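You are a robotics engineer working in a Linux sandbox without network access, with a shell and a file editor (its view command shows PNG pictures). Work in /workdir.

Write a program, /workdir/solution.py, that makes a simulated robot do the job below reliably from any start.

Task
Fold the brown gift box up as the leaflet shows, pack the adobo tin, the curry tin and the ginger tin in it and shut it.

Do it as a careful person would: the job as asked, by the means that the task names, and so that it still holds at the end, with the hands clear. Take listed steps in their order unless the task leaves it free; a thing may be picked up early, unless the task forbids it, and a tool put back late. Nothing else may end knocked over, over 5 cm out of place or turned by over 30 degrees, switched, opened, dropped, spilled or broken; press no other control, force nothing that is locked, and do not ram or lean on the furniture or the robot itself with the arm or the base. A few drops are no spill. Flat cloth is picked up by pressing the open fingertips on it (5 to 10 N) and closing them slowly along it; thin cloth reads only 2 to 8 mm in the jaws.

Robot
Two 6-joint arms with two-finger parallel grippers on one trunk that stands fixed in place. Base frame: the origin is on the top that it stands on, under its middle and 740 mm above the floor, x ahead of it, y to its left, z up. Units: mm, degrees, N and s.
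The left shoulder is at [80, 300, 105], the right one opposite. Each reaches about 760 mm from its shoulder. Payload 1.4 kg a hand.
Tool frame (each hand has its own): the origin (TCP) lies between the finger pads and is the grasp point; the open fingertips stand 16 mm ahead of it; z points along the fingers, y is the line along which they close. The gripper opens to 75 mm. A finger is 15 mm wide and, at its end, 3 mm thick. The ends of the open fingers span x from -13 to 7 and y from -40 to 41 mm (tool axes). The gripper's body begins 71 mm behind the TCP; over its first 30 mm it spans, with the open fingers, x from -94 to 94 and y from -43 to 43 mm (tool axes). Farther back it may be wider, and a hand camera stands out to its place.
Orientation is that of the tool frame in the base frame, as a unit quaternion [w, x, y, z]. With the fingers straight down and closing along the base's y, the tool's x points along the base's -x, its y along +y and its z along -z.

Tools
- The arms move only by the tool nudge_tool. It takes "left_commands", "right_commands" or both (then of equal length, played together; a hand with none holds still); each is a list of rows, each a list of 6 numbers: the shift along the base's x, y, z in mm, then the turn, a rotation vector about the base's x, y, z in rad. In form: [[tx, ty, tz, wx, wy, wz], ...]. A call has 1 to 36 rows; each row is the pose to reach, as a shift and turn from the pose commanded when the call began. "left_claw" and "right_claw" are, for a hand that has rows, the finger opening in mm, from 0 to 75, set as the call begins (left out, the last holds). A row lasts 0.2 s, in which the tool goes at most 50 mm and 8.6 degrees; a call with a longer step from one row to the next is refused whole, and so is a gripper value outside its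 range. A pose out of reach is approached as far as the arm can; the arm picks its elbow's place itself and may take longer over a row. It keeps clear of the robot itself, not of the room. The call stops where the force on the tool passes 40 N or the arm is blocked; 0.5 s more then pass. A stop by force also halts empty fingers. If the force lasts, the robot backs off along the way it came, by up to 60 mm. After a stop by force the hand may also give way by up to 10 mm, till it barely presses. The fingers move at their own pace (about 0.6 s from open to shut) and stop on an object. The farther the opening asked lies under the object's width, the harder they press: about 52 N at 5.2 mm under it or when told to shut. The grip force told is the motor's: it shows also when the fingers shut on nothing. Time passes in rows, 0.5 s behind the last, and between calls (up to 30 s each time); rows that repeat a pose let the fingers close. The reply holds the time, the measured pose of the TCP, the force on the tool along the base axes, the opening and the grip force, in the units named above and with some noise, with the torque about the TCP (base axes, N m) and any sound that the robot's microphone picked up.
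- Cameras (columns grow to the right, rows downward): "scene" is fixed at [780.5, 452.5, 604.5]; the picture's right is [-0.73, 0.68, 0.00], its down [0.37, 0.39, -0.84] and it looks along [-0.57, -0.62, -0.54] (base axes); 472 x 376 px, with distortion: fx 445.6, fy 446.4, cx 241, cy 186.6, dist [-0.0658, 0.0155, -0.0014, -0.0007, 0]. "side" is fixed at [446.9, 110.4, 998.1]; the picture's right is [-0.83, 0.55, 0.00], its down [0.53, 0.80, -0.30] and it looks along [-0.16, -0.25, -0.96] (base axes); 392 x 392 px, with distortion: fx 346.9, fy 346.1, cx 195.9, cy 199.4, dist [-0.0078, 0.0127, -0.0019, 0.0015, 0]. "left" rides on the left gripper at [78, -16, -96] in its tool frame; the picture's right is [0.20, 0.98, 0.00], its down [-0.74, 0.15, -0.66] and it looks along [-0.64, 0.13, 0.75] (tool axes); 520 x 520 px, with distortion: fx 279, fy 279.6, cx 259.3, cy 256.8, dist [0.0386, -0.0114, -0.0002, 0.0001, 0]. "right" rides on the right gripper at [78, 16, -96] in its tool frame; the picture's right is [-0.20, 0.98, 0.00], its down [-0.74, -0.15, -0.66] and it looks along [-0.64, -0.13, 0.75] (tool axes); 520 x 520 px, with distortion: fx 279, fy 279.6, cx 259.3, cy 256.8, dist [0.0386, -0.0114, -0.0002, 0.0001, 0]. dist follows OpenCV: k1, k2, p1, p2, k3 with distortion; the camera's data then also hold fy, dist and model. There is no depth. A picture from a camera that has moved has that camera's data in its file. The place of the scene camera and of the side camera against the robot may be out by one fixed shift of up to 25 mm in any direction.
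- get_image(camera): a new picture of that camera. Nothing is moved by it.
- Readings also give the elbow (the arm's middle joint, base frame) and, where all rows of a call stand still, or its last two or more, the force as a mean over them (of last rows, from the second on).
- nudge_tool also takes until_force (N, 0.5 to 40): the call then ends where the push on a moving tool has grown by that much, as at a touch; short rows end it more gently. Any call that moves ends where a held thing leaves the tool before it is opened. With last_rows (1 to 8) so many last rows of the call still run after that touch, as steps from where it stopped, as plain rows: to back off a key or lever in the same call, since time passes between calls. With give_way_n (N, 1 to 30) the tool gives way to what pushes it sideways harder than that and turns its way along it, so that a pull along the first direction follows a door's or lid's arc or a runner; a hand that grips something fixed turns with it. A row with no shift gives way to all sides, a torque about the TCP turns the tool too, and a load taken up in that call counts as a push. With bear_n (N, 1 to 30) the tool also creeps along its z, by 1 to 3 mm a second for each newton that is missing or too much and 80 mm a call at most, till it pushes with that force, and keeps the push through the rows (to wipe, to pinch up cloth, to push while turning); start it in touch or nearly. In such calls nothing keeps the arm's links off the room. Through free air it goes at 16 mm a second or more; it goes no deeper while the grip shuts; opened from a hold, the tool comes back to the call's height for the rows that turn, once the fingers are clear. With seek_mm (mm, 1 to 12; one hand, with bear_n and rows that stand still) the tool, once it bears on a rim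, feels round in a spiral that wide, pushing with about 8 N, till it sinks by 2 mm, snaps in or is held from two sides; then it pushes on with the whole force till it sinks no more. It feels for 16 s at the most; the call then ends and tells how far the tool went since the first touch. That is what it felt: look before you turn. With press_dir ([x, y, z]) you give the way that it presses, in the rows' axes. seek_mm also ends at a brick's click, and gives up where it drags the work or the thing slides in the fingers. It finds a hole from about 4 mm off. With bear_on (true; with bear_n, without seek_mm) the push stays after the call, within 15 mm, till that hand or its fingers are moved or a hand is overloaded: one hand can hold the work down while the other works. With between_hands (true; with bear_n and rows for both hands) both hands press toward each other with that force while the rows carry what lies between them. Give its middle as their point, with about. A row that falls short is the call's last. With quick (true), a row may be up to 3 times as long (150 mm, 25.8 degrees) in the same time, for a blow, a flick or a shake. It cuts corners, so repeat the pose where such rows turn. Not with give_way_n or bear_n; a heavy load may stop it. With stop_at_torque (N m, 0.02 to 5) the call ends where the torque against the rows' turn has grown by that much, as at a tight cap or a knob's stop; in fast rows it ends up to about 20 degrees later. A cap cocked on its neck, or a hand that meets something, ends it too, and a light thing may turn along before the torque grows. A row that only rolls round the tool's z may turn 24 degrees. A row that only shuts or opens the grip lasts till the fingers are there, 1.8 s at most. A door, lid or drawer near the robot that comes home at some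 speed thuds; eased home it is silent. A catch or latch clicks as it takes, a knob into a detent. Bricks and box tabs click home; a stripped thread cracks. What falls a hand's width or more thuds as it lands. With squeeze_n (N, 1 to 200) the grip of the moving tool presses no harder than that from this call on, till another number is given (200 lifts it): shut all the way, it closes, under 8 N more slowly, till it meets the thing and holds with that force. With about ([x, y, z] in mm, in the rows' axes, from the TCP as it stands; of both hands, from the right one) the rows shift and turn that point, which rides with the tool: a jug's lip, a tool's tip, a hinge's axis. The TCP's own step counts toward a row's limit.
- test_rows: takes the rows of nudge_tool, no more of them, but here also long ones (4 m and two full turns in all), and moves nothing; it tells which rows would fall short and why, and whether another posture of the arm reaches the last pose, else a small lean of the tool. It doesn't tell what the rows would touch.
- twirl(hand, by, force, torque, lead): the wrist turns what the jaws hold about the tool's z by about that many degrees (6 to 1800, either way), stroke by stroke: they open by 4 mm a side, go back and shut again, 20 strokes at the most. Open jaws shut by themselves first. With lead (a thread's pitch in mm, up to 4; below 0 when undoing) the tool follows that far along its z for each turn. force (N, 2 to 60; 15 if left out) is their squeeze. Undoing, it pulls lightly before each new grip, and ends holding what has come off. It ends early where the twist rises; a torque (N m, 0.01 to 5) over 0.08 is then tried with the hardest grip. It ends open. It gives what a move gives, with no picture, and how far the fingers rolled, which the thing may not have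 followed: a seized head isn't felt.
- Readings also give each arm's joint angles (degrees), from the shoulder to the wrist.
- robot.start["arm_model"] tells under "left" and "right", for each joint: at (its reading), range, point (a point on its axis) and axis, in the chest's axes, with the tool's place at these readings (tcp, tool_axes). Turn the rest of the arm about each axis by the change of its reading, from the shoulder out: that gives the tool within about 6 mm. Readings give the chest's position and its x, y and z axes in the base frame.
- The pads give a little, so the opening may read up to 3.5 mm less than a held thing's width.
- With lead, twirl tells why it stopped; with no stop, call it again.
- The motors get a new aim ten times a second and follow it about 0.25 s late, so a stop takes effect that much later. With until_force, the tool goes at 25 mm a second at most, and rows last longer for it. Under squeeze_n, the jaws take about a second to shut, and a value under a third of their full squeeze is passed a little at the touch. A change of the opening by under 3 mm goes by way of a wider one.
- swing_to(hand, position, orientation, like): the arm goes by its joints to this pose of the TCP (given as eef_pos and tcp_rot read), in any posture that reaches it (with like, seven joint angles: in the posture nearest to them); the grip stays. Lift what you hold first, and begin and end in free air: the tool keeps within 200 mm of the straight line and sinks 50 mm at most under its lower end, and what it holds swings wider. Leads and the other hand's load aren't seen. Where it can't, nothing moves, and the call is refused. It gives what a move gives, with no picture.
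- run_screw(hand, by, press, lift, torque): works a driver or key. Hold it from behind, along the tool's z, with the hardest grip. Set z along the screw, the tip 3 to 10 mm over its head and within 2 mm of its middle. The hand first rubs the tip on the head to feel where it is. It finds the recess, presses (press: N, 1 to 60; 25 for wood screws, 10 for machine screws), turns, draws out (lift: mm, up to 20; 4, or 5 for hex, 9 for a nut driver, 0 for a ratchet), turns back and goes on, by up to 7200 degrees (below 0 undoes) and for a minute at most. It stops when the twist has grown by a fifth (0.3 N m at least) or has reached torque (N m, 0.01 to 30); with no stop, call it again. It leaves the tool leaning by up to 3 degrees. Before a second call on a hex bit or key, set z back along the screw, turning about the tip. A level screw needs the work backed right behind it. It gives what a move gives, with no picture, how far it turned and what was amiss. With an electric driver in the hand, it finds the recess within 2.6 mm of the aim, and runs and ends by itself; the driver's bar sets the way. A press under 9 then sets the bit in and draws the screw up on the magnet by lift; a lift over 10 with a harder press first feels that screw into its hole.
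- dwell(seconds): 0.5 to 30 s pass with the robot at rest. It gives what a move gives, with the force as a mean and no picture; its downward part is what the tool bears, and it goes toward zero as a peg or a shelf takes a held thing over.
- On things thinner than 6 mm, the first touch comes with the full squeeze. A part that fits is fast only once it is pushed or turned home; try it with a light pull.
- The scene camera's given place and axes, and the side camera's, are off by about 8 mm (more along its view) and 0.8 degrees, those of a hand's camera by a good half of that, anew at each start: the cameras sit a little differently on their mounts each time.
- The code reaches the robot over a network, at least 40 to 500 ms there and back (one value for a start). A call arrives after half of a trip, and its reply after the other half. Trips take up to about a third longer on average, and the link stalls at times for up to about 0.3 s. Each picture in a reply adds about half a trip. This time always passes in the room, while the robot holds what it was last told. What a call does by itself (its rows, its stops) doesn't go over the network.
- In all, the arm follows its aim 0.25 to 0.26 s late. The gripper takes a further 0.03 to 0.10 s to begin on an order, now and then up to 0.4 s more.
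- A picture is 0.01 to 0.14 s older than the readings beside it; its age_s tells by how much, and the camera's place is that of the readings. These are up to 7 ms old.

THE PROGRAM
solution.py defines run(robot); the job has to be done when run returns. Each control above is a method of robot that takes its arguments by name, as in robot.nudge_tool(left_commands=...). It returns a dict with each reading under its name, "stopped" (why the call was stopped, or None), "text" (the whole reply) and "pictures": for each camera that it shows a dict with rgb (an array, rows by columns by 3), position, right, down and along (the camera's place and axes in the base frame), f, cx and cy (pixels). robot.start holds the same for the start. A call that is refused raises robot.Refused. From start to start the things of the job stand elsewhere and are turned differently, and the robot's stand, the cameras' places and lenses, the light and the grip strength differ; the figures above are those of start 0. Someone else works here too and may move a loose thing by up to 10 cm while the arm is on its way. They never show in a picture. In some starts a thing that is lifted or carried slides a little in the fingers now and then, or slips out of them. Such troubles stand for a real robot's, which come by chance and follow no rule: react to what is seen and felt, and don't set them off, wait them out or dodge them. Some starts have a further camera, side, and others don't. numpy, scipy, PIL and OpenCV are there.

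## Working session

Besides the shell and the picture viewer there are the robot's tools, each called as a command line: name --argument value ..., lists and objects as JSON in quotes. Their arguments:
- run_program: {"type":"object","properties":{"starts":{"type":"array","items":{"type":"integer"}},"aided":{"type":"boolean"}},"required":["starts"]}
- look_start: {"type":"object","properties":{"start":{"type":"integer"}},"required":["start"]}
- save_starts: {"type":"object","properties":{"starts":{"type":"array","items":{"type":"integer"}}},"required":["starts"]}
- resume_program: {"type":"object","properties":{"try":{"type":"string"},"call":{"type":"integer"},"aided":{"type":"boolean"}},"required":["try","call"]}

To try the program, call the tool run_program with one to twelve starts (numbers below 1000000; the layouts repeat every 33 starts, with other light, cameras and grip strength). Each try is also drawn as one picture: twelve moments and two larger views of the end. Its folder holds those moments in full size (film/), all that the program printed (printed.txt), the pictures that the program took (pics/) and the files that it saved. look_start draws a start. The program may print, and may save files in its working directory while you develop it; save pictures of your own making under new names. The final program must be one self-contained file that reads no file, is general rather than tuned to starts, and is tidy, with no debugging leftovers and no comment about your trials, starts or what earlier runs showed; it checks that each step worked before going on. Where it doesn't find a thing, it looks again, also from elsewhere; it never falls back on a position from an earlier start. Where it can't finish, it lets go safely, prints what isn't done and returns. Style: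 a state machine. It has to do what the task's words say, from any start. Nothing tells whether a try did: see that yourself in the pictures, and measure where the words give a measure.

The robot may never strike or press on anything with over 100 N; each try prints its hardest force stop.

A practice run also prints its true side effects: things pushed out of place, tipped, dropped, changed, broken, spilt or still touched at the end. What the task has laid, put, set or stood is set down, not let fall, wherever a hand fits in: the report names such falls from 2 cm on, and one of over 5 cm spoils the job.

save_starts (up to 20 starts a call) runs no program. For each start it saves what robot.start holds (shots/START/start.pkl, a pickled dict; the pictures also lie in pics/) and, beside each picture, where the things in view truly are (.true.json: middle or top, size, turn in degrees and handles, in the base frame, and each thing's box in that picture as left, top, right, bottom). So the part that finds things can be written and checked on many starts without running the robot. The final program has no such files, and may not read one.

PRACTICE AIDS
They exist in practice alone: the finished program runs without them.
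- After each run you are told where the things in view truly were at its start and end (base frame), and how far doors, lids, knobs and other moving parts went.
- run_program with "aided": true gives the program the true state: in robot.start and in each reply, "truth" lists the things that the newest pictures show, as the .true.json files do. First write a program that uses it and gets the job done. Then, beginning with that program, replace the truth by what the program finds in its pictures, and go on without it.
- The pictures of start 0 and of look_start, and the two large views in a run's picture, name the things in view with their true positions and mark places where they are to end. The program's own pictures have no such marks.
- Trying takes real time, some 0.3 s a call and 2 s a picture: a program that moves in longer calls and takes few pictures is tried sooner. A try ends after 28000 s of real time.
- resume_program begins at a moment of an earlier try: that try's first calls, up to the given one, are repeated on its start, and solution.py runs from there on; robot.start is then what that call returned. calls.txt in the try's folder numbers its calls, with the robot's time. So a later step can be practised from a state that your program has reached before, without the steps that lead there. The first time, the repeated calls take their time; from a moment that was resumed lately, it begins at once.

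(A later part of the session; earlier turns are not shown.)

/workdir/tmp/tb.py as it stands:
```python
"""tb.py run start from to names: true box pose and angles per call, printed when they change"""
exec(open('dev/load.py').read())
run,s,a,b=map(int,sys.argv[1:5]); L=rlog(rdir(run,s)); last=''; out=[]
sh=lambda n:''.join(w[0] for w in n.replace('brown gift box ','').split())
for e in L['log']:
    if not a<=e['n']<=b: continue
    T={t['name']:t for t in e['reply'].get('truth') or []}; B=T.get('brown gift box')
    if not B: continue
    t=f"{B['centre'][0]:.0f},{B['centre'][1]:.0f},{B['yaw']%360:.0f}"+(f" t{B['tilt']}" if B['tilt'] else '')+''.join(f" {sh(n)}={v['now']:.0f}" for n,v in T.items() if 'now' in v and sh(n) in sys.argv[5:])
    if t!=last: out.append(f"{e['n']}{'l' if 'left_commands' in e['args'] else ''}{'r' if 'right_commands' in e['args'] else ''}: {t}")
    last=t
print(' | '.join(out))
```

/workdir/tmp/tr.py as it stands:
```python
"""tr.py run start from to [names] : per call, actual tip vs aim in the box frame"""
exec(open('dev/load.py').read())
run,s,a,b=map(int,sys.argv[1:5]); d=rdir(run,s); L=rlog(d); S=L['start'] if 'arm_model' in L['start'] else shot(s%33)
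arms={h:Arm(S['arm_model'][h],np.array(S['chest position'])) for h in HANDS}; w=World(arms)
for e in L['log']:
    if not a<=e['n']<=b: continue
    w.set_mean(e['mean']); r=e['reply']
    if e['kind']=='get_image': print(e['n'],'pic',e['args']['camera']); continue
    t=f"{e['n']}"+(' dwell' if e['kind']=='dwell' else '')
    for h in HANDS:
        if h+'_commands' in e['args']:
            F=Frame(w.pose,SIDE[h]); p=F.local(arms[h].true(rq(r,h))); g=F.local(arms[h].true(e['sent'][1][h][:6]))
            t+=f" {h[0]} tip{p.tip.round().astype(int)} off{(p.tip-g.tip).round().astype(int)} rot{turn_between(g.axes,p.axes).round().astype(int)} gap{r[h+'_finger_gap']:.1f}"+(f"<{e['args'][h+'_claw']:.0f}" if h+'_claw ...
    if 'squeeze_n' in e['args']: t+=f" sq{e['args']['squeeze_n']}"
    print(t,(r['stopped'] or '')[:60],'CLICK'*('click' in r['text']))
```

run_program --starts '[2,1,7,29,31,0,24,12]' --aided true

```text
start 2: the program ran to its end; ended at 942 s after 437 calls; force stops 0; side effects: none; picture: runs/095_start2/film.png
truly, at the start (base frame, mm): brown gift box middle [234.0, -229.0, 2.0], turned 122.0 degrees; adobo tin middle [109.0, 135.0, 17.0], turned -89.0 degrees; brown gift box inside top [231.0, -231.0, 3.0], turned 122.0 degrees; curry tin middle [196.0, 150.0, 17.0], turned -80.0 degrees; ginger tin middle [283.0, 165.0, 17.0], turned -71.0 degrees; brown gift box left front ear middle [383.0, -289.0, 2.0], turned to -0.0 degrees (shut 90.0, open 0.0); brown gift box left outer wall middle [306.0, -345.0, 2.0], turned to 0.0 degrees (shut 90.0, open 0.0); brown gift box left wall top middle [325.0, -375.0, 2.0], turned to 0.0 degrees (shut 90.0, open 0.0); brown gift box left inner wall middle [343.0, -405.0, 2.0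], turned to 0.0 degrees (shut 90.0, open 0.0); brown gift box front wall middle [316.0, -179.0, 2.0], turned to 0.0 degrees (shut 90.0, open 0.0); brown gift box left back ear middle [221.0, -388.0, 2.0], turned to 0.0 degrees (shut 90.0, open 0.0); white tin board middle [196.0, 150.0, 4.0], turned -80.0 degrees; brown gift box back wall middle [152.0, -280.0, 2.0], turned to -0.0 degrees (shut 90.0, open 0.0); brown gift box right front ear middle [248.0, -69.0, 2.0], turned to -0.0 degrees (shut 90.0, open 0.0); brown gift box right outer wall middle [163.0, -113.0, 2.0], turned to 0.0 degrees (shut 90.0, open 0.0); brown gift box left lid wing middle [131.0, -429.0, 2.0], turned to 0.0 degrees (shut 90.0, open 0.0)
truly, at the end (base frame, mm): white tin board middle [205.0, 158.0, 4.0], turned -80.0 degrees; brown gift box right wall top middle [304.0, -234.0, 67.0], turned to 90.8 degrees (shut 90.0, open 0.0); brown gift box right outer wall middle [304.0, -237.0, 34.0], turned to 89.5 degrees (shut 90.0, open 0.0); brown gift box right front ear middle [266.0, -229.0, 35.0], turned to 89.5 degrees (shut 90.0, open 0.0); brown gift box right inner wall middle [305.0, -230.0, 34.0], turned to 88.6 degrees (shut 90.0, open 0.0); brown gift box lid middle [320.0, -135.0, 64.0], turned to 93.9 degrees (shut 90.0, open 0.0); brown gift box back wall middle [381.0, -143.0, 34.0], turned to 88.2 degrees (shut 90.0, open 0.0); brown gift box tuck flap middle [257.0, -127.0, 33.0], turned to 85.3 degrees (shut 90.0, open 0.0); brown gift box front wall middle [250.0, -126.0, 34.0], turned to 84.7 degrees (shut 90.0, open 0.0); brown gift box left wall top middle [329.0, -35.0, 67.0], turned to 86.6 degrees (shut 90.0, open 0.0); brown gift box left outer wall middle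 [330.0, -32.0, 34.0], turned to 89.6 degrees (shut 90.0, open 0.0); brown gift box left inner wall middle [329.0, -39.0, 35.0], turned to 92.7 degrees (shut 90.0, open 0.0); brown gift box left lid wing middle [332.0, -43.0, 40.0], turned to 89.1 degrees (shut 90.0, open 0.0)
truly, parts that move: brown gift box left front ear turns from 90 (shut) to 0 (open) degrees: -0 at the start, -0 to 155.2 on the way, 89.5 at the end; brown gift box left outer wall turns from 90 (shut) to 0 (open) degrees: 0 at the start, -1.5 to 90.5 on the way, 89.6 at the end; brown gift box left wall top turns from 90 (shut) to 0 (open) degrees: 0 at the start, -0.1 to 97.1 on the way, 86.6 at the end; brown gift box left inner wall turns from 90 (shut) to 0 (open) degrees: 0 at the start, 0 to 104.2 on the way, 92.7 at the end; brown gift box front wall turns from 90 (shut) to 0 (open) degrees: 0 at the start, -1.7 to 96.8 on the way, 84.7 at the end; brown gift box left back ear turns from 90 (shut) to 0 (open) degrees: 0 at the start, -13.1 to 154.7 on the way, 89.5 at the end; brown gift box back wall turns from 90 (shut) to 0 (open) degrees: -0 at the start, -0.1 to 92.1 on the way, 88.2 at the end; brown gift box right front ear turns from 90 (shut) to 0 (open) degrees: -0 at the start, -0 to 151.5 on the way, 89.5 at the end
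['435:finish'] setbacks 0 cpu 105

start 1: the program ran to its end; ended at 1023 s after 478 calls; force stops 0; side effects: none; picture: runs/095_start1/film.png
truly, at the start (base frame, mm): brown gift box middle [246.0, -264.0, 2.0], turned 110.0 degrees; adobo tin middle [297.0, 170.0, 17.0], turned 121.0 degrees; brown gift box inside top [242.0, -265.0, 3.0], turned 110.0 degrees; curry tin middle [229.0, 114.0, 17.0], turned 130.0 degrees; ginger tin middle [161.0, 58.0, 17.0], turned 139.0 degrees; brown gift box left front ear middle [380.0, -352.0, 2.0], turned to -0.0 degrees (shut 90.0, open 0.0); brown gift box front wall middle [336.0, -231.0, 2.0], turned to 0.0 degrees (shut 90.0, open 0.0); brown gift box left outer wall middle [293.0, -392.0, 2.0], turned to 0.0 degrees (shut 90.0, open 0.0); brown gift box left wall top middle [305.0, -425.0, 2.0], turned to 0.0 degrees (shut 90.0, open 0.0); brown gift box left inner wall middle [317.0, -459.0, 2.0], turned to 0.0 degrees (shut 90.0, open 0.0); brown gift box right front ear middle [291.0, -110.0, 2.0], turned to -0.0 degrees (shut 90.0, open 0.0); brown gift box left back ear middle [201.0, -417.0, 2.0], turned to 0.0 degrees (shut 90.0, open 0.0); white tin board middle [229.0, 114.0, 4.0], turned 130.0 degrees; brown gift box back wall middle [155.0, -297.0, 2.0], turned to -0.0 degrees (shut 90.0, open 0.0); brown gift box right outer wall middle [200.0, -136.0, 2.0], turned to 0.0 degrees (shut 90.0, open 0.0); brown gift box right wall top middle [187.0, -102.0, 2.0], turned to 0.0 degrees (shut 90.0, open 0.0)
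truly, at the end (base frame, mm): brown gift box middle [264.0, -136.0, 2.0], turned -71.0 degrees; adobo tin middle [269.0, -185.0, 12.0], turned 117.0 degrees; brown gift box inside top [268.0, -135.0, 3.0], turned -71.0 degrees; curry tin middle [252.0, -135.0, 12.0], turned 123.0 degrees; ginger tin middle [232.0, -87.0, 12.0], turned 140.0 degrees; brown gift box left lid wing middle [247.0, -40.0, 115.0], turned to 79.4 degrees (shut 90.0, open 0.0); brown gift box right lid wing middle [311.0, -222.0, 115.0], turned to 79.3 degrees (shut 90.0, open 0.0); brown gift box left wall top middle [231.0, -41.0, 67.0], turned to 90.9 degrees (shut 90.0, open 0.0); brown gift box left front ear middle [195.0, -54.0, 35.0], turned to 89.5 degrees (shut 90.0, open 0.0); brown gift box right wall top middle [298.0, -230.0, 66.0], turned to 91.1 degrees (shut 90.0, open 0.0); brown gift box right front ear middle [262.0, -243.0, 35.0], turned to 89.5 degrees (shut 90.0, open 0.0); brown gift box left outer wall middle [230.0, -38.0, 34.0], turned to 89.5 degrees (shut 90.0, open 0.0); brown gift box left inner wall middle [232.0, -45.0, 34.0], turned to 88.5 degrees (shut 90.0, open 0.0); brown gift box right outer wall middle [299.0, -234.0, 34.0], turned to 89.5 degrees (shut 90.0, open 0.0); brown gift box right inner wall middle [296.0, -227.0, 34.0], turned to 88.3 degrees (shut 90.0, open 0.0); brown gift box front wall middle [201.0, -158.0, 34.0], turned to 84.7 degrees (shut 90.0, open 0.0)
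truly, parts that move: brown gift box left front ear turns from 90 (shut) to 0 (open) degrees: -0 at the start, -0 to 152.5 on the way, 89.5 at the end; brown gift box front wall turns from 90 (shut) to 0 (open) degrees: 0 at the start, -4.4 to 93.7 on the way, 84.7 at the end; brown gift box left outer wall turns from 90 (shut) to 0 (open) degrees: 0 at the start, -0.1 to 90.4 on the way, 89.5 at the end; brown gift box left wall top turns from 90 (shut) to 0 (open) degrees: 0 at the start, 0 to 98.5 on the way, 90.9 at the end; brown gift box left inner wall turns from 90 (shut) to 0 (open) degrees: 0 at the start, 0 to 107.4 on the way, 88.5 at the end; brown gift box right front ear turns from 90 (shut) to 0 (open) degrees: -0 at the start, -0 to 150.1 on the way, 89.5 at the end; brown gift box left back ear turns from 90 (shut) to 0 (open) degrees: 0 at the start, -39.9 to 158.5 on the way, 89.6 at the end; brown gift box back wall turns from 90 (shut) to 0 (open) degrees: -0 at the start, -0.9 to 150.8 on the way, 91.2 at the end
press_lid: the crease 'lid' stands at only 22 degrees
fold_wings: an arm fell short of its aim
fold_wings: an arm fell short of its aim
recover: an arm fell short of its aim
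fold_wings: an arm fell short of its aim
['463:fold_wings'] setbacks 5 cpu 160

start 7: the program ran to its end; ended at 1170 s after 531 calls; force stops 3, the hardest at 40 N; side effects: none; picture: runs/095_start7/film.png
truly, at the start (base frame, mm): brown gift box middle [250.0, -202.0, 2.0], turned 107.0 degrees; adobo tin middle [255.0, 99.0, 17.0], turned 80.0 degrees; brown gift box inside top [246.0, -203.0, 3.0], turned 107.0 degrees; curry tin middle [167.0, 100.0, 17.0], turned 89.0 degrees; ginger tin middle [79.0, 101.0, 17.0], turned 98.0 degrees; brown gift box left front ear middle [380.0, -296.0, 2.0], turned to -0.0 degrees (shut 90.0, open 0.0); brown gift box left outer wall middle [291.0, -332.0, 2.0], turned to 0.0 degrees (shut 90.0, open 0.0); brown gift box left wall top middle [302.0, -366.0, 2.0], turned to 0.0 degrees (shut 90.0, open 0.0); brown gift box front wall middle [342.0, -173.0, 2.0], turned to 0.0 degrees (shut 90.0, open 0.0); brown gift box left inner wall middle [312.0, -400.0, 2.0], turned to 0.0 degrees (shut 90.0, open 0.0); brown gift box left back ear middle [198.0, -353.0, 2.0], turned to 0.0 degrees (shut 90.0, open 0.0); brown gift box back wall middle [158.0, -231.0, 2.0], turned to -0.0 degrees (shut 90.0, open 0.0); brown gift box right front ear middle [302.0, -51.0, 2.0], turned to -0.0 degrees (shut 90.0, open 0.0); brown gift box right outer wall middle [209.0, -72.0, 2.0], turned to 0.0 degrees (shut 90.0, open 0.0); white tin board middle [167.0, 100.0, 4.0], turned 89.0 degrees; brown gift box left lid wing middle [101.0, -371.0, 2.0], turned to 0.0 degrees (shut 90.0, open 0.0)
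truly, at the end (base frame, mm): brown gift box middle [270.0, -121.0, 2.0], turned -57.0 degrees; brown gift box right front ear middle [292.0, -226.0, 35.0], turned to 89.6 degrees (shut 90.0, open 0.0); brown gift box right wall top middle [324.0, -206.0, 67.0], turned to 88.4 degrees (shut 90.0, open 0.0); brown gift box right outer wall middle [326.0, -208.0, 34.0], turned to 89.6 degrees (shut 90.0, open 0.0); brown gift box right inner wall middle [322.0, -202.0, 35.0], turned to 91.0 degrees (shut 90.0, open 0.0); white tin board middle [167.0, 101.0, 4.0], turned 90.0 degrees; brown gift box front wall middle [214.0, -158.0, 34.0], turned to 84.4 degrees (shut 90.0, open 0.0); brown gift box tuck flap middle [220.0, -154.0, 33.0], turned to 85.8 degrees (shut 90.0, open 0.0); brown gift box lid middle [273.0, -120.0, 64.0], turned to 93.4 degrees (shut 90.0, open 0.0); brown gift box left wall top middle [216.0, -37.0, 67.0], turned to 88.2 degrees (shut 90.0, open 0.0); brown gift box left outer wall middle [214.0, -34.0, 34.0], turned to 89.6 degrees (shut 90.0, open 0.0); brown gift box left lid wing middle [223.0, -42.0, 40.0], turned to 89.1 degrees (shut 90.0, open 0.0); brown gift box left inner wall middle [218.0, -40.0, 35.0], turned to 91.1 degrees (shut 90.0, open 0.0); brown gift box back wall middle [325.0, -86.0, 34.0], turned to 88.7 degrees (shut 90.0, open 0.0); brown gift box left front ear middle [184.0, -58.0, 35.0], turned to 89.6 degrees (shut 90.0, open 0.0)
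truly, parts that move: brown gift box left front ear turns from 90 (shut) to 0 (open) degrees: -0 at the start, -0 to 154.6 on the way, 89.6 at the end; brown gift box left outer wall turns from 90 (shut) to 0 (open) degrees: 0 at the start, -0.8 to 90.4 on the way, 89.6 at the end; brown gift box left wall top turns from 90 (shut) to 0 (open) degrees: 0 at the start, 0 to 99.1 on the way, 88.2 at the end; brown gift box front wall turns from 90 (shut) to 0 (open) degrees: 0 at the start, -4.2 to 94.7 on the way, 84.4 at the end; brown gift box left inner wall turns from 90 (shut) to 0 (open) degrees: 0 at the start, 0 to 111.3 on the way, 91.1 at the end; brown gift box left back ear turns from 90 (shut) to 0 (open) degrees: 0 at the start, -40.7 to 156.3 on the way, 89.6 at the end; brown gift box back wall turns from 90 (shut) to 0 (open) degrees: -0 at the start, -1 to 94.5 on the way, 88.7 at the end; brown gift box right front ear turns from 90 (shut) to 0 (open) degrees: -0 at the start, -0 to 153.5 on the way, 89.6 at the end
turn_round: stopped in row 2 (right hand): the force on the tool passed its limit at 40 N (the readings are from after the stop); the commanded pose is now the measured one
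roll_side: stopped in row 7 (right hand): the force on the tool passed its limit at 40 N (the readings are from after the stop); the commanded pose is now the measured one
roll_side: stopped in row 7 (right hand): the force on the tool passed its limit at 40 N (the readings are from after the stop); the commanded pose is now the measured one
press_lid: the crease 'lid' stands at only 42 degrees
['529:finish'] setbacks 4 cpu 163

start 29: the program ran to its end; ended at 1132 s after 486 calls; force stops 0; side effects: none; picture: runs/095_start29/film.png
truly, at the start (base frame, mm): brown gift box middle [244.0, 182.0, 2.0], turned 64.0 degrees; adobo tin middle [124.0, 584.0, 17.0], turned -61.0 degrees; brown gift box inside top [240.0, 184.0, 3.0], turned 64.0 degrees; curry tin middle [193.0, 639.0, 17.0], turned -52.0 degrees; ginger tin middle [263.0, 693.0, 17.0], turned -43.0 degrees; brown gift box right front ear middle [385.0, 256.0, 2.0], turned to -0.0 degrees (shut 90.0, open 0.0); brown gift box right wall top middle [318.0, 337.0, 2.0], turned to 0.0 degrees (shut 90.0, open 0.0); brown gift box right outer wall middle [303.0, 304.0, 2.0], turned to 0.0 degrees (shut 90.0, open 0.0); brown gift box right inner wall middle [334.0, 369.0, 2.0], turned to 0.0 degrees (shut 90.0, open 0.0); brown gift box front wall middle [331.0, 140.0, 2.0], turned to 0.0 degrees (shut 90.0, open 0.0); brown gift box right back ear middle [214.0, 339.0, 2.0], turned to 0.0 degrees (shut 90.0, open 0.0); brown gift box back wall middle [157.0, 224.0, 2.0], turned to -0.0 degrees (shut 90.0, open 0.0); brown gift box right lid wing middle [121.0, 370.0, 2.0], turned to 0.0 degrees (shut 90.0, open 0.0); brown gift box left front ear middle [274.0, 25.0,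 2.0], turned to -0.0 degrees (shut 90.0, open 0.0); brown gift box left outer wall middle [185.0, 59.0, 2.0], turned to 0.0 degrees (shut 90.0, open 0.0); brown gift box lid middle [71.0, 265.0, 2.0], turned to 0.0 degrees (shut 90.0, open 0.0)
truly, at the end (base frame, mm): brown gift box middle [278.0, 123.0, 2.0], turned -120.0 degrees; white tin board middle [196.0, 639.0, 4.0], turned -52.0 degrees; brown gift box left front ear middle [295.0, 229.0, 35.0], turned to 89.5 degrees (shut 90.0, open 0.0); brown gift box left wall top middle [328.0, 210.0, 67.0], turned to 88.6 degrees (shut 90.0, open 0.0); brown gift box left outer wall middle [330.0, 213.0, 34.0], turned to 89.5 degrees (shut 90.0, open 0.0); brown gift box left inner wall middle [326.0, 206.0, 35.0], turned to 90.8 degrees (shut 90.0, open 0.0); brown gift box left lid wing middle [328.0, 201.0, 40.0], turned to 89.1 degrees (shut 90.0, open 0.0); brown gift box front wall middle [220.0, 156.0, 34.0], turned to 84.5 degrees (shut 90.0, open 0.0); brown gift box tuck flap middle [226.0, 153.0, 33.0], turned to 84.5 degrees (shut 90.0, open 0.0); brown gift box lid middle [282.0, 121.0, 64.0], turned to 94.6 degrees (shut 90.0, open 0.0); brown gift box right wall top middle [228.0, 36.0, 67.0], turned to 88.4 degrees (shut 90.0, open 0.0); brown gift box right outer wall middle [226.0, 33.0, 34.0], turned to 89.5 degrees (shut 90.0, open 0.0); brown gift box right inner wall middle [230.0, 39.0, 35.0], turned to 91.0 degrees (shut 90.0, open 0.0); brown gift box back wall middle [334.0, 90.0, 34.0], turned to 87.5 degrees (shut 90.0, open 0.0); brown gift box right front ear middle [194.0, 55.0, 35.0], turned to 89.5 degrees (shut 90.0, open 0.0)
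truly, parts that move: brown gift box right front ear turns from 90 (shut) to 0 (open) degrees: -0 at the start, -0 to 154 on the way, 89.5 at the end; brown gift box right wall top turns from 90 (shut) to 0 (open) degrees: 0 at the start, -0.1 to 98.1 on the way, 88.4 at the end; brown gift box right outer wall turns from 90 (shut) to 0 (open) degrees: 0 at the start, -2 to 90.4 on the way, 89.5 at the end; brown gift box right inner wall turns from 90 (shut) to 0 (open) degrees: 0 at the start, 0 to 112 on the way, 91 at the end; brown gift box front wall turns from 90 (shut) to 0 (open) degrees: 0 at the start, -2.3 to 94.4 on the way, 84.5 at the end; brown gift box right back ear turns from 90 (shut) to 0 (open) degrees: 0 at the start, -34.3 to 156.7 on the way, 89.5 at the end; brown gift box back wall turns from 90 (shut) to 0 (open) degrees: -0 at the start, -0.9 to 149.4 on the way, 87.5 at the end; brown gift box right lid wing turns from 90 (shut) to 0 (open) degrees: 0 at the start, 0 to 97.6 on the way, 89.1 at the end
stow_tin: stopped in row 10 (left hand): the held thing left the tool; the commanded pose is now the measured one
fetch_tin: stopped in row 5 (left hand): the held thing left the tool; the commanded pose is now the measured one
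press_lid: the crease 'lid' stands at only 48 degrees
['484:finish'] setbacks 3 cpu 154

start 31: the program ran to its end; ended at 1195 s after 458 calls; force stops 0; side effects: none; picture: runs/095_start31/film.png
truly, at the start (base frame, mm): brown gift box middle [242.0, 239.0, 2.0], turned 79.0 degrees; adobo tin middle [69.0, 613.0, 17.0], turned -92.0 degrees; brown gift box inside top [238.0, 239.0, 3.0], turned 79.0 degrees; curry tin middle [156.0, 624.0, 17.0], turned -83.0 degrees; ginger tin middle [244.0, 635.0, 17.0], turned -74.0 degrees; brown gift box right front ear middle [360.0, 347.0, 2.0], turned to -0.0 degrees (shut 90.0, open 0.0); brown gift box front wall middle [337.0, 220.0, 2.0], turned to 0.0 degrees (shut 90.0, open 0.0); brown gift box right outer wall middle [268.0, 372.0, 2.0], turned to 0.0 degrees (shut 90.0, open 0.0); brown gift box right wall top middle [275.0, 407.0, 2.0], turned to 0.0 degrees (shut 90.0, open 0.0); brown gift box right inner wall middle [281.0, 442.0, 2.0], turned to 0.0 degrees (shut 90.0, open 0.0); brown gift box left front ear middle [311.0, 94.0, 2.0], turned to -0.0 degrees (shut 90.0, open 0.0); brown gift box right back ear middle [173.0, 383.0, 2.0], turned to 0.0 degrees (shut 90.0, open 0.0); brown gift box back wall middle [147.0, 257.0, 2.0], turned to -0.0 degrees (shut 90.0, open 0.0); brown gift box left outer wall middle [217.0, 105.0, 2.0], turned to 0.0 degrees (shut 90.0, open 0.0); brown gift box left wall top middle [210.0, 70.0, 2.0], turned to 0.0 degrees (shut 90.0, open 0.0); brown gift box left back ear middle [124.0, 130.0, 2.0], turned to 0.0 degrees (shut 90.0, open 0.0)
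truly, at the end (base frame, mm): brown gift box middle [263.0, 114.0, 2.0], turned -114.0 degrees; adobo tin middle [235.0, 69.0, 12.0], turned 87.0 degrees; curry tin middle [252.0, 119.0, 12.0], turned 94.0 degrees; ginger tin middle [274.0, 168.0, 12.0], turned 113.0 degrees; brown gift box front wall middle [201.0, 141.0, 34.0], turned to 84.8 degrees (shut 90.0, open 0.0); brown gift box left lid wing middle [318.0, 195.0, 115.0], turned to 79.1 degrees (shut 90.0, open 0.0); brown gift box tuck flap middle [267.0, 112.0, 208.0], turned to -0.8 degrees (shut 90.0, open 0.0); brown gift box left wall top middle [303.0, 206.0, 66.0], turned to 91.6 degrees (shut 90.0, open 0.0); brown gift box left front ear middle [268.0, 221.0, 35.0], turned to 89.5 degrees (shut 90.0, open 0.0); brown gift box lid middle [300.0, 98.0, 124.0], turned to 24.5 degrees (shut 90.0, open 0.0); brown gift box left inner wall middle [301.0, 203.0, 34.0], turned to 87.7 degrees (shut 90.0, open 0.0); brown gift box left outer wall middle [304.0, 209.0, 34.0], turned to 89.5 degrees (shut 90.0, open 0.0); brown gift box right lid wing middle [241.0, 19.0, 115.0], turned to 79.2 degrees (shut 90.0, open 0.0); brown gift box back wall middle [322.0, 88.0, 34.0], turned to 88.8 degrees (shut 90.0, open 0.0); brown gift box right wall top middle [222.0, 22.0, 67.0], turned to 90.8 degrees (shut 90.0, open 0.0); brown gift box right front ear middle [187.0, 38.0, 35.0], turned to 89.5 degrees (shut 90.0, open 0.0)
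truly, parts that move: brown gift box right front ear turns from 90 (shut) to 0 (open) degrees: -0 at the start, -0 to 154.6 on the way, 89.5 at the end; brown gift box front wall turns from 90 (shut) to 0 (open) degrees: 0 at the start, -3.9 to 95.1 on the way, 84.8 at the end; brown gift box right outer wall turns from 90 (shut) to 0 (open) degrees: 0 at the start, 0 to 90.4 on the way, 89.5 at the end; brown gift box right wall top turns from 90 (shut) to 0 (open) degrees: 0 at the start, 0 to 98.6 on the way, 90.8 at the end; brown gift box right inner wall turns from 90 (shut) to 0 (open) degrees: 0 at the start, 0 to 110.9 on the way, 88.6 at the end; brown gift box left front ear turns from 90 (shut) to 0 (open) degrees: -0 at the start, -0 to 155.4 on the way, 89.5 at the end; brown gift box right back ear turns from 90 (shut) to 0 (open) degrees: 0 at the start, -37.4 to 157 on the way, 89.6 at the end; brown gift box back wall turns from 90 (shut) to 0 (open) degrees: -0 at the start, -1 to 94 on the way, 88.8 at the end
press_lid: the crease 'lid' stands at only 27 degrees
fold_wings: an arm fell short of its aim
fold_wings: an arm fell short of its aim
fold_wings: an arm fell short of its aim
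fold_wings: an arm fell short of its aim
['451:fold_wings'] setbacks 5 cpu 156

start 0: the program ran to its end; ended at 907 s after 438 calls; force stops 0; side effects: gb board was pushed out of place; picture: runs/095_start0/film.png
truly, at the start (base frame, mm): brown gift box middle [286.0, -243.0, 2.0], turned 59.0 degrees; adobo tin middle [342.0, 112.0, 17.0], turned 40.0 degrees; brown gift box inside top [282.0, -241.0, 3.0], turned 59.0 degrees; curry tin middle [276.0, 170.0, 17.0], turned 49.0 degrees; ginger tin middle [209.0, 227.0, 17.0], turned 58.0 degrees; brown gift box front wall middle [368.0, -292.0, 2.0], turned to 0.0 degrees (shut 90.0, open 0.0); brown gift box right front ear middle [433.0, -181.0, 2.0], turned to -0.0 degrees (shut 90.0, open 0.0); brown gift box left front ear middle [301.0, -402.0, 2.0], turned to -0.0 degrees (shut 90.0, open 0.0); white tin board middle [276.0, 170.0, 4.0], turned 49.0 degrees; brown gift box right outer wall middle [355.0, -126.0, 2.0], turned to 0.0 degrees (shut 90.0, open 0.0); brown gift box left outer wall middle [216.0, -359.0, 2.0], turned to 0.0 degrees (shut 90.0, open 0.0); brown gift box right wall top middle [374.0, -95.0, 2.0], turned to 0.0 degrees (shut 90.0, open 0.0); brown gift box back wall middle [203.0, -193.0, 2.0], turned to -0.0 degrees (shut 90.0, open 0.0); brown gift box left wall top middle [197.0, -390.0, 2.0], turned to 0.0 degrees (shut 90.0, open 0.0); brown gift box right inner wall middle [392.0, -65.0, 2.0], turned to 0.0 degrees (shut 90.0, open 0.0); brown gift box right back ear middle [270.0, -83.0, 2.0], turned to 0.0 degrees (shut 90.0, open 0.0)
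truly, at the end (base frame, mm): brown gift box middle [350.0, -117.0, 2.0], turned -99.0 degrees; adobo tin middle [337.0, -169.0, 12.0], turned 2.0 degrees; brown gift box inside top [354.0, -118.0, 3.0], turned -99.0 degrees; curry tin middle [345.0, -116.0, 12.0], turned 29.0 degrees; ginger tin middle [166.0, 261.0, 17.0], turned 53.0 degrees; white tin board middle [227.0, 198.0, 4.0], turned 44.0 degrees; brown gift box right lid wing middle [405.0, -244.0, 130.0], turned to -1.4 degrees (shut 90.0, open 0.0); brown gift box right wall top middle [334.0, -216.0, 66.0], turned to 91.5 degrees (shut 90.0, open 0.0); brown gift box right outer wall middle [334.0, -220.0, 34.0], turned to 89.5 degrees (shut 90.0, open 0.0); brown gift box right back ear middle [371.0, -222.0, 34.0], turned to 89.5 degrees (shut 90.0, open 0.0); brown gift box right front ear middle [297.0, -210.0, 35.0], turned to 89.5 degrees (shut 90.0, open 0.0); brown gift box right inner wall middle [335.0, -213.0, 34.0], turned to 87.9 degrees (shut 90.0, open 0.0); brown gift box left front ear middle [329.0, -12.0, 35.0], turned to 89.5 degrees (shut 90.0, open 0.0); brown gift box left outer wall middle [367.0, -15.0, 34.0], turned to 89.5 degrees (shut 90.0, open 0.0); brown gift box left wall top middle [366.0, -18.0, 67.0], turned to 90.8 degrees (shut 90.0, open 0.0); brown gift box lid middle [423.0, -129.0, 129.0], turned to -2.5 degrees (shut 90.0, open 0.0)
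truly, parts that move: brown gift box front wall turns from 90 (shut) to 0 (open) degrees: 0 at the start, -3.1 to 93.3 on the way, 84.9 at the end; brown gift box right front ear turns from 90 (shut) to 0 (open) degrees: -0 at the start, -0 to 152.9 on the way, 89.5 at the end; brown gift box left front ear turns from 90 (shut) to 0 (open) degrees: -0 at the start, -0 to 152.6 on the way, 89.5 at the end; brown gift box right outer wall turns from 90 (shut) to 0 (open) degrees: 0 at the start, -0.6 to 90.5 on the way, 89.5 at the end; brown gift box left outer wall turns from 90 (shut) to 0 (open) degrees: 0 at the start, -0.6 to 90.4 on the way, 89.5 at the end; brown gift box right wall top turns from 90 (shut) to 0 (open) degrees: 0 at the start, -0.1 to 93.7 on the way, 91.5 at the end; brown gift box back wall turns from 90 (shut) to 0 (open) degrees: -0 at the start, -0.6 to 150.1 on the way, 86.9 at the end; brown gift box left wall top turns from 90 (shut) to 0 (open) degrees: 0 at the start, -0.1 to 99.1 on the way, 90.8 at the end
fetch_tin: an arm fell short of its aim
fetch_tin: an arm fell short of its aim
fetch_tin: an arm fell short of its aim
fetch_tin: an arm fell short of its aim
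fetch_tin: an arm fell short of its aim
['423:fetch_tin'] setbacks 5 cpu 130

start 24: the program ran to its end; ended at 1091 s after 481 calls; force stops 0; side effects: none; picture: runs/095_start24/film.png
truly, at the start (base frame, mm): brown gift box middle [325.0, 6.0, 2.0], turned 112.0 degrees; adobo tin middle [277.0, 308.0, 17.0], turned 20.0 degrees; brown gift box inside top [321.0, 4.0, 3.0], turned 112.0 degrees; curry tin middle [234.0, 385.0, 17.0], turned 29.0 degrees; ginger tin middle [192.0, 462.0, 17.0], turned 38.0 degrees; brown gift box left inner wall middle [401.0, -187.0, 2.0], turned to 0.0 degrees (shut 90.0, open 0.0); brown gift box left wall top middle [388.0, -154.0, 2.0], turned to 0.0 degrees (shut 90.0, open 0.0); brown gift box left outer wall middle [375.0, -121.0, 2.0], turned to 0.0 degrees (shut 90.0, open 0.0); brown gift box left back ear middle [284.0, -149.0, 2.0], turned to 0.0 degrees (shut 90.0, open 0.0); brown gift box left front ear middle [461.0, -79.0, 2.0], turned to -0.0 degrees (shut 90.0, open 0.0); white tin board middle [234.0, 385.0, 4.0], turned 29.0 degrees; brown gift box left lid wing middle [189.0, -173.0, 2.0], turned to 0.0 degrees (shut 90.0, open 0.0); brown gift box back wall middle [235.0, -30.0, 2.0], turned to -0.0 degrees (shut 90.0, open 0.0); brown gift box front wall middle [414.0, 41.0, 2.0], turned to 0.0 degrees (shut 90.0, open 0.0); brown gift box lid middle [147.0, -65.0, 2.0], turned to -0.0 degrees (shut 90.0, open 0.0); brown gift box tuck flap middle [62.0, -99.0, 2.0], turned to -0.0 degrees (shut 90.0, open 0.0)
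truly, at the end (base frame, mm): brown gift box middle [307.0, -104.0, 2.0], turned -66.0 degrees; white tin board middle [234.0, 385.0, 4.0], turned 29.0 degrees; brown gift box right wall top middle [347.0, -196.0, 66.0], turned to 91.4 degrees (shut 90.0, open 0.0); brown gift box right outer wall middle [348.0, -199.0, 34.0], turned to 89.6 degrees (shut 90.0, open 0.0); brown gift box right inner wall middle [346.0, -192.0, 34.0], turned to 88.0 degrees (shut 90.0, open 0.0); brown gift box left wall top middle [266.0, -12.0, 67.0], turned to 90.8 degrees (shut 90.0, open 0.0); brown gift box front wall middle [245.0, -131.0, 34.0], turned to 84.7 degrees (shut 90.0, open 0.0); brown gift box tuck flap middle [252.0, -128.0, 33.0], turned to 85.1 degrees (shut 90.0, open 0.0); brown gift box left outer wall middle [265.0, -9.0, 34.0], turned to 89.6 degrees (shut 90.0, open 0.0); brown gift box left inner wall middle [268.0, -16.0, 34.0], turned to 88.6 degrees (shut 90.0, open 0.0); brown gift box left lid wing middle [272.0, -18.0, 40.0], turned to 89.1 degrees (shut 90.0, open 0.0); brown gift box lid middle [310.0, -103.0, 64.0], turned to 94.1 degrees (shut 90.0, open 0.0); brown gift box left front ear middle [231.0, -28.0, 35.0], turned to 89.5 degrees (shut 90.0, open 0.0); brown gift box back wall middle [366.0, -78.0, 34.0], turned to 88.0 degrees (shut 90.0, open 0.0)
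truly, parts that move: brown gift box left inner wall turns from 90 (shut) to 0 (open) degrees: 0 at the start, 0 to 106.7 on the way, 88.6 at the end; brown gift box left wall top turns from 90 (shut) to 0 (open) degrees: 0 at the start, 0 to 99.2 on the way, 90.8 at the end; brown gift box left outer wall turns from 90 (shut) to 0 (open) degrees: 0 at the start, -2.8 to 90.4 on the way, 89.6 at the end; brown gift box left back ear turns from 90 (shut) to 0 (open) degrees: 0 at the start, -29.3 to 157.9 on the way, 89.6 at the end; brown gift box left front ear turns from 90 (shut) to 0 (open) degrees: -0 at the start, -0 to 153.3 on the way, 89.5 at the end; brown gift box left lid wing turns from 90 (shut) to 0 (open) degrees: 0 at the start, -2.4 to 96.9 on the way, 89.1 at the end; brown gift box back wall turns from 90 (shut) to 0 (open) degrees: -0 at the start, -0.9 to 92.1 on the way, 88 at the end; brown gift box front wall turns from 90 (shut) to 0 (open) degrees: 0 at the start, -4.5 to 95 on the way, 84.7 at the end
press_lid: the crease 'lid' stands at only 53 degrees
tuck: the crease 'flap' stands at only 57 degrees
['479:finish'] setbacks 2 cpu 140

start 12: the program ran to its end; ended at 1090 s after 493 calls; force stops 0; side effects: none; picture: runs/095_start12/film.png
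truly, at the start (base frame, mm): brown gift box middle [339.0, 216.0, 2.0], turned 98.0 degrees; adobo tin middle [7.0, 468.0, 17.0], turned -94.0 degrees; brown gift box inside top [335.0, 215.0, 3.0], turned 98.0 degrees; curry tin middle [95.0, 475.0, 17.0], turned -85.0 degrees; ginger tin middle [183.0, 483.0, 17.0], turned -76.0 degrees; brown gift box right front ear middle [415.0, 356.0, 2.0], turned to -0.0 degrees (shut 90.0, open 0.0); brown gift box front wall middle [434.0, 229.0, 2.0], turned to 0.0 degrees (shut 90.0, open 0.0); brown gift box right outer wall middle [320.0, 350.0, 2.0], turned to 0.0 degrees (shut 90.0, open 0.0); brown gift box right wall top middle [315.0, 386.0, 2.0], turned to 0.0 degrees (shut 90.0, open 0.0); brown gift box right inner wall middle [310.0, 421.0, 2.0], turned to 0.0 degrees (shut 90.0, open 0.0); brown gift box right back ear middle [226.0, 330.0, 2.0], turned to 0.0 degrees (shut 90.0, open 0.0); brown gift box back wall middle [243.0, 202.0, 2.0], turned to -0.0 degrees (shut 90.0, open 0.0); brown gift box left front ear middle [451.0, 102.0, 2.0], turned to -0.0 degrees (shut 90.0, open 0.0); brown gift box left outer wall middle [358.0, 81.0, 2.0], turned to 0.0 degrees (shut 90.0, open 0.0); brown gift box left wall top middle [363.0, 45.0, 2.0], turned to 0.0 degrees (shut 90.0, open 0.0); brown gift box left back ear middle [263.0, 75.0, 2.0], turned to 0.0 degrees (shut 90.0, open 0.0)
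truly, at the end (base frame, mm): brown gift box middle [363.0, 109.0, 2.0], turned -72.0 degrees; adobo tin middle [7.0, 468.0, 17.0], turned -94.0 degrees; brown gift box inside top [366.0, 110.0, 3.0], turned -72.0 degrees; curry tin middle [95.0, 476.0, 17.0], turned -85.0 degrees; ginger tin middle [182.0, 483.0, 17.0], turned -76.0 degrees; white tin board middle [95.0, 476.0, 4.0], turned -85.0 degrees; gift box leaflet middle [-188.0, 189.0, 133.0], turned 97.0 degrees; brown gift box right wall top middle [393.0, 13.0, 67.0], turned to 89.2 degrees (shut 90.0, open 0.0); brown gift box right outer wall middle [394.0, 10.0, 34.0], turned to 89.5 degrees (shut 90.0, open 0.0); brown gift box right inner wall middle [392.0, 17.0, 35.0], turned to 90.1 degrees (shut 90.0, open 0.0); brown gift box right lid wing middle [468.0, 20.0, 130.0], turned to -1.2 degrees (shut 90.0, open 0.0); brown gift box left front ear middle [296.0, 193.0, 35.0], turned to 89.5 degrees (shut 90.0, open 0.0); brown gift box left wall top middle [332.0, 205.0, 66.0], turned to 91.5 degrees (shut 90.0, open 0.0); brown gift box left outer wall middle [331.0, 208.0, 34.0], turned to 89.5 degrees (shut 90.0, open 0.0); brown gift box left inner wall middle [333.0, 201.0, 34.0], turned to 87.9 degrees (shut 90.0, open 0.0); brown gift box front wall middle [299.0, 89.0, 34.0], turned to 84.9 degrees (shut 90.0, open 0.0)
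truly, parts that move: brown gift box right front ear turns from 90 (shut) to 0 (open) degrees: -0 at the start, -0 to 157.9 on the way, 89.5 at the end; brown gift box front wall turns from 90 (shut) to 0 (open) degrees: 0 at the start, -4.4 to 93 on the way, 84.9 at the end; brown gift box right outer wall turns from 90 (shut) to 0 (open) degrees: 0 at the start, 0 to 90.4 on the way, 89.5 at the end; brown gift box right wall top turns from 90 (shut) to 0 (open) degrees: 0 at the start, 0 to 99.2 on the way, 89.2 at the end; brown gift box right inner wall turns from 90 (shut) to 0 (open) degrees: 0 at the start, 0 to 109.9 on the way, 90.1 at the end; brown gift box right back ear turns from 90 (shut) to 0 (open) degrees: 0 at the start, -36.2 to 153.8 on the way, 89.5 at the end; brown gift box back wall turns from 90 (shut) to 0 (open) degrees: -0 at the start, -0.8 to 149.9 on the way, 86.6 at the end; brown gift box left front ear turns from 90 (shut) to 0 (open) degrees: -0 at the start, -0 to 149.4 on the way, 89.5 at the end
fetch_tin: the adobo tin does not stay in its place
fetch_tin: the adobo tin does not stay in its place
fetch_tin: the adobo tin is not in sight
fetch_tin: the adobo tin is not in sight
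fetch_tin: the adobo tin does not stay in its place
['457:fetch_tin'] setbacks 5 cpu 138
```

```bash
cd /workdir; cat tmp/dryall.txt | grep -v "ok  {}" | cut -c1-200; for s in 2 1 7 29 31 24; do echo "-- $s"; a=$(grep -m1 "== .* fold_wings" runs/095_start$s/notes.txt | awk '{print $2}'); python3 tmp/tb.py 95 $s $((a+18)) $((a+42)) l | cut -c1-620; done; a=$(grep -m1 "== .* fold_wings" runs/095_start1/notes.txt | awk '{print $2}'); python3 tmp/tr.py 95 1 $((a+20)) $((a+40)) | grep -v pic
```

```text
0 ok regr7 {}
1 ok  {'tuck': 3}
2 ok  {'fetch_tin': 4}
3 ok  {'tuck': 3}
8 ok  {'fetch_tin': 3}
10 ok  {'tuck': 3}
13 ok tuck11 {'tuck': 6}
15 fold_ears the place [ 121. -332.  103.] is out of reach ['present_side', 'hold_front', 'take', 'do'] regr7 bend-8 lid_-74 {'lift_ear': 6, 'turn_round': 6, 'raise_back': 3}
17 ok  {'fold_ears': 3}
22 ok regr9 tuck10 {}
23 ok  {'fetch_tin': 6}
27 ok regr-9 bend3 lid_-7 tuck11 {'lift_ear': 3, 'fold_ears': 9}
30 ok regr4 tuck11 {'fold_ears': 3, 'tuck': 3}
-- 2
368lr: 331,-97,254 l=-0 | 369lr: 326,-120,264 t2 | 371l: 329,-119,264 t3 | 373l: 326,-122,263 t2 | 377l: 326,-123,263 t2 l=47 | 381l: 323,-125,265 l=47 | 382r: 325,-127,265 l=47 | 384r: 328,-128,268 l=45 | 385r: 317,-129,262 l=44 | 388l: 317,-130,262 l=86 | 389l: 316,-136,263 l=64
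-- 1
357lr: 330,-138,251 l=-2 | 358lr: 338,-140,261 | 359r: 338,-139,261 | 360l: 338,-135,261 t1 | 362l: 337,-135,261 | 363l: 337,-136,261 l=43 | 372r: 338,-136,262 l=43 | 374r: 332,-131,269 l=37 | 375r: 319,-123,265 l=33 | 376r: 318,-123,265 l=33 | 377l: 271,-127,286 l=32 | 378l: 269,-127,287 l=22
-- 7
438lr: 339,-127,267 t1 l=-3 | 439lr: 340,-121,267 t1 | 441l: 341,-119,266 t1 | 443l: 343,-118,264 | 444l: 343,-118,264 l=43 | 447l: 343,-118,264 l=42 | 454r: 335,-113,271 l=35 | 456r: 334,-113,272 l=34 | 457l: 304,-114,287 l=56 | 458l: 300,-116,288 l=40
-- 29
395lr: 330,65,274 l=-3 | 396lr: 341,116,274 | 401r: 341,116,274 l=46 | 409l: 341,116,273 l=46 | 411l: 337,114,269 l=42 | 412l: 334,113,268 l=40 | 413l: 333,113,267 l=39 | 414l: 332,112,267 l=39 | 415r: 303,116,253 l=65 | 416r: 299,117,251 l=45
-- 31
353lr: 324,59,283 l=-0 | 354lr: 338,122,276 t1 | 356r: 338,119,276 t1 | 358r: 337,120,277 t1 | 362r: 337,120,277 l=46 | 367r: 336,121,276 l=46 | 368l: 336,121,275 l=46 | 370l: 331,116,269 l=40 | 371l: 318,109,271 l=34 | 372l: 316,108,270 l=33 | 374r: 263,114,246 l=25 | 375r: 263,114,246 l=24
-- 24
356lr: 338,-135,255 l=-1 | 357lr: 359,-119,266 | 359l: 359,-118,266 | 362l: 359,-118,266 l=43 | 365l: 359,-117,266 l=43 | 370r: 359,-115,266 l=43 | 372r: 351,-110,273 l=36 | 373r: 351,-110,273 l=35 | 374r: 349,-109,274 l=35 | 375l: 325,-108,286 l=70 | 376l: 322,-109,287 l=48
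359 r tip[ -7  83 100] off[ 2  0 -3] rot[1 0 1] gap2.2  
360 l tip[ 11  92 102] off[0 0 0] rot[-1  0 -1] gap2.3  
361 l tip[ 11  93 103] off[0 0 0] rot[0 0 0] gap2.0  
362 l tip[ 12  92 102] off[1 0 0] rot[0 0 0] gap26.3<26 sq200  
363 l tip[ 58  91 103] off[-1 -1  0] rot[-1  0  0] gap26.3  
366 l tip[-18  77 169] off[-3  0 -1] rot[0 1 0] gap26.3  
367 l tip[-17  76 169] off[-1  0  0] rot[0 0 0] gap26.3  
368 l tip[-15  76 169] off[1 0 0] rot[ 0 -1  0] gap0.1<0  
370 l tip[-14  76 170] off[1 0 1] rot[ 0 -1  0] gap0.1<0  
371 l tip[  2  76 143] off[-7  0 -5] rot[0 1 0] gap0.1  
372 r tip[  8  93 103] off[ 0 -3  0] rot[0 0 0] gap2.2  
373 r tip[  9  91 101] off[ 1 -1 -1] rot[0 0 0] gap2.2  
374 r tip[  8  91 102] off[ 0 -1 -1] rot[0 0 0] gap26.2<26 sq200  
375 r tip[ 55  91 114] off[ 1 -2 -1] rot[0 0 0] gap26.2  
376 r tip[ -8 339 132] off[2 0 2] rot[0 0 0] gap26.2  
377 l tip[36 78 77] off[-8  2  4] rot[ 0  2 -1] gap0.1  
378 l tip[ 24  76 137] off[0 0 0] rot[0 0 0] gap0.1  
```

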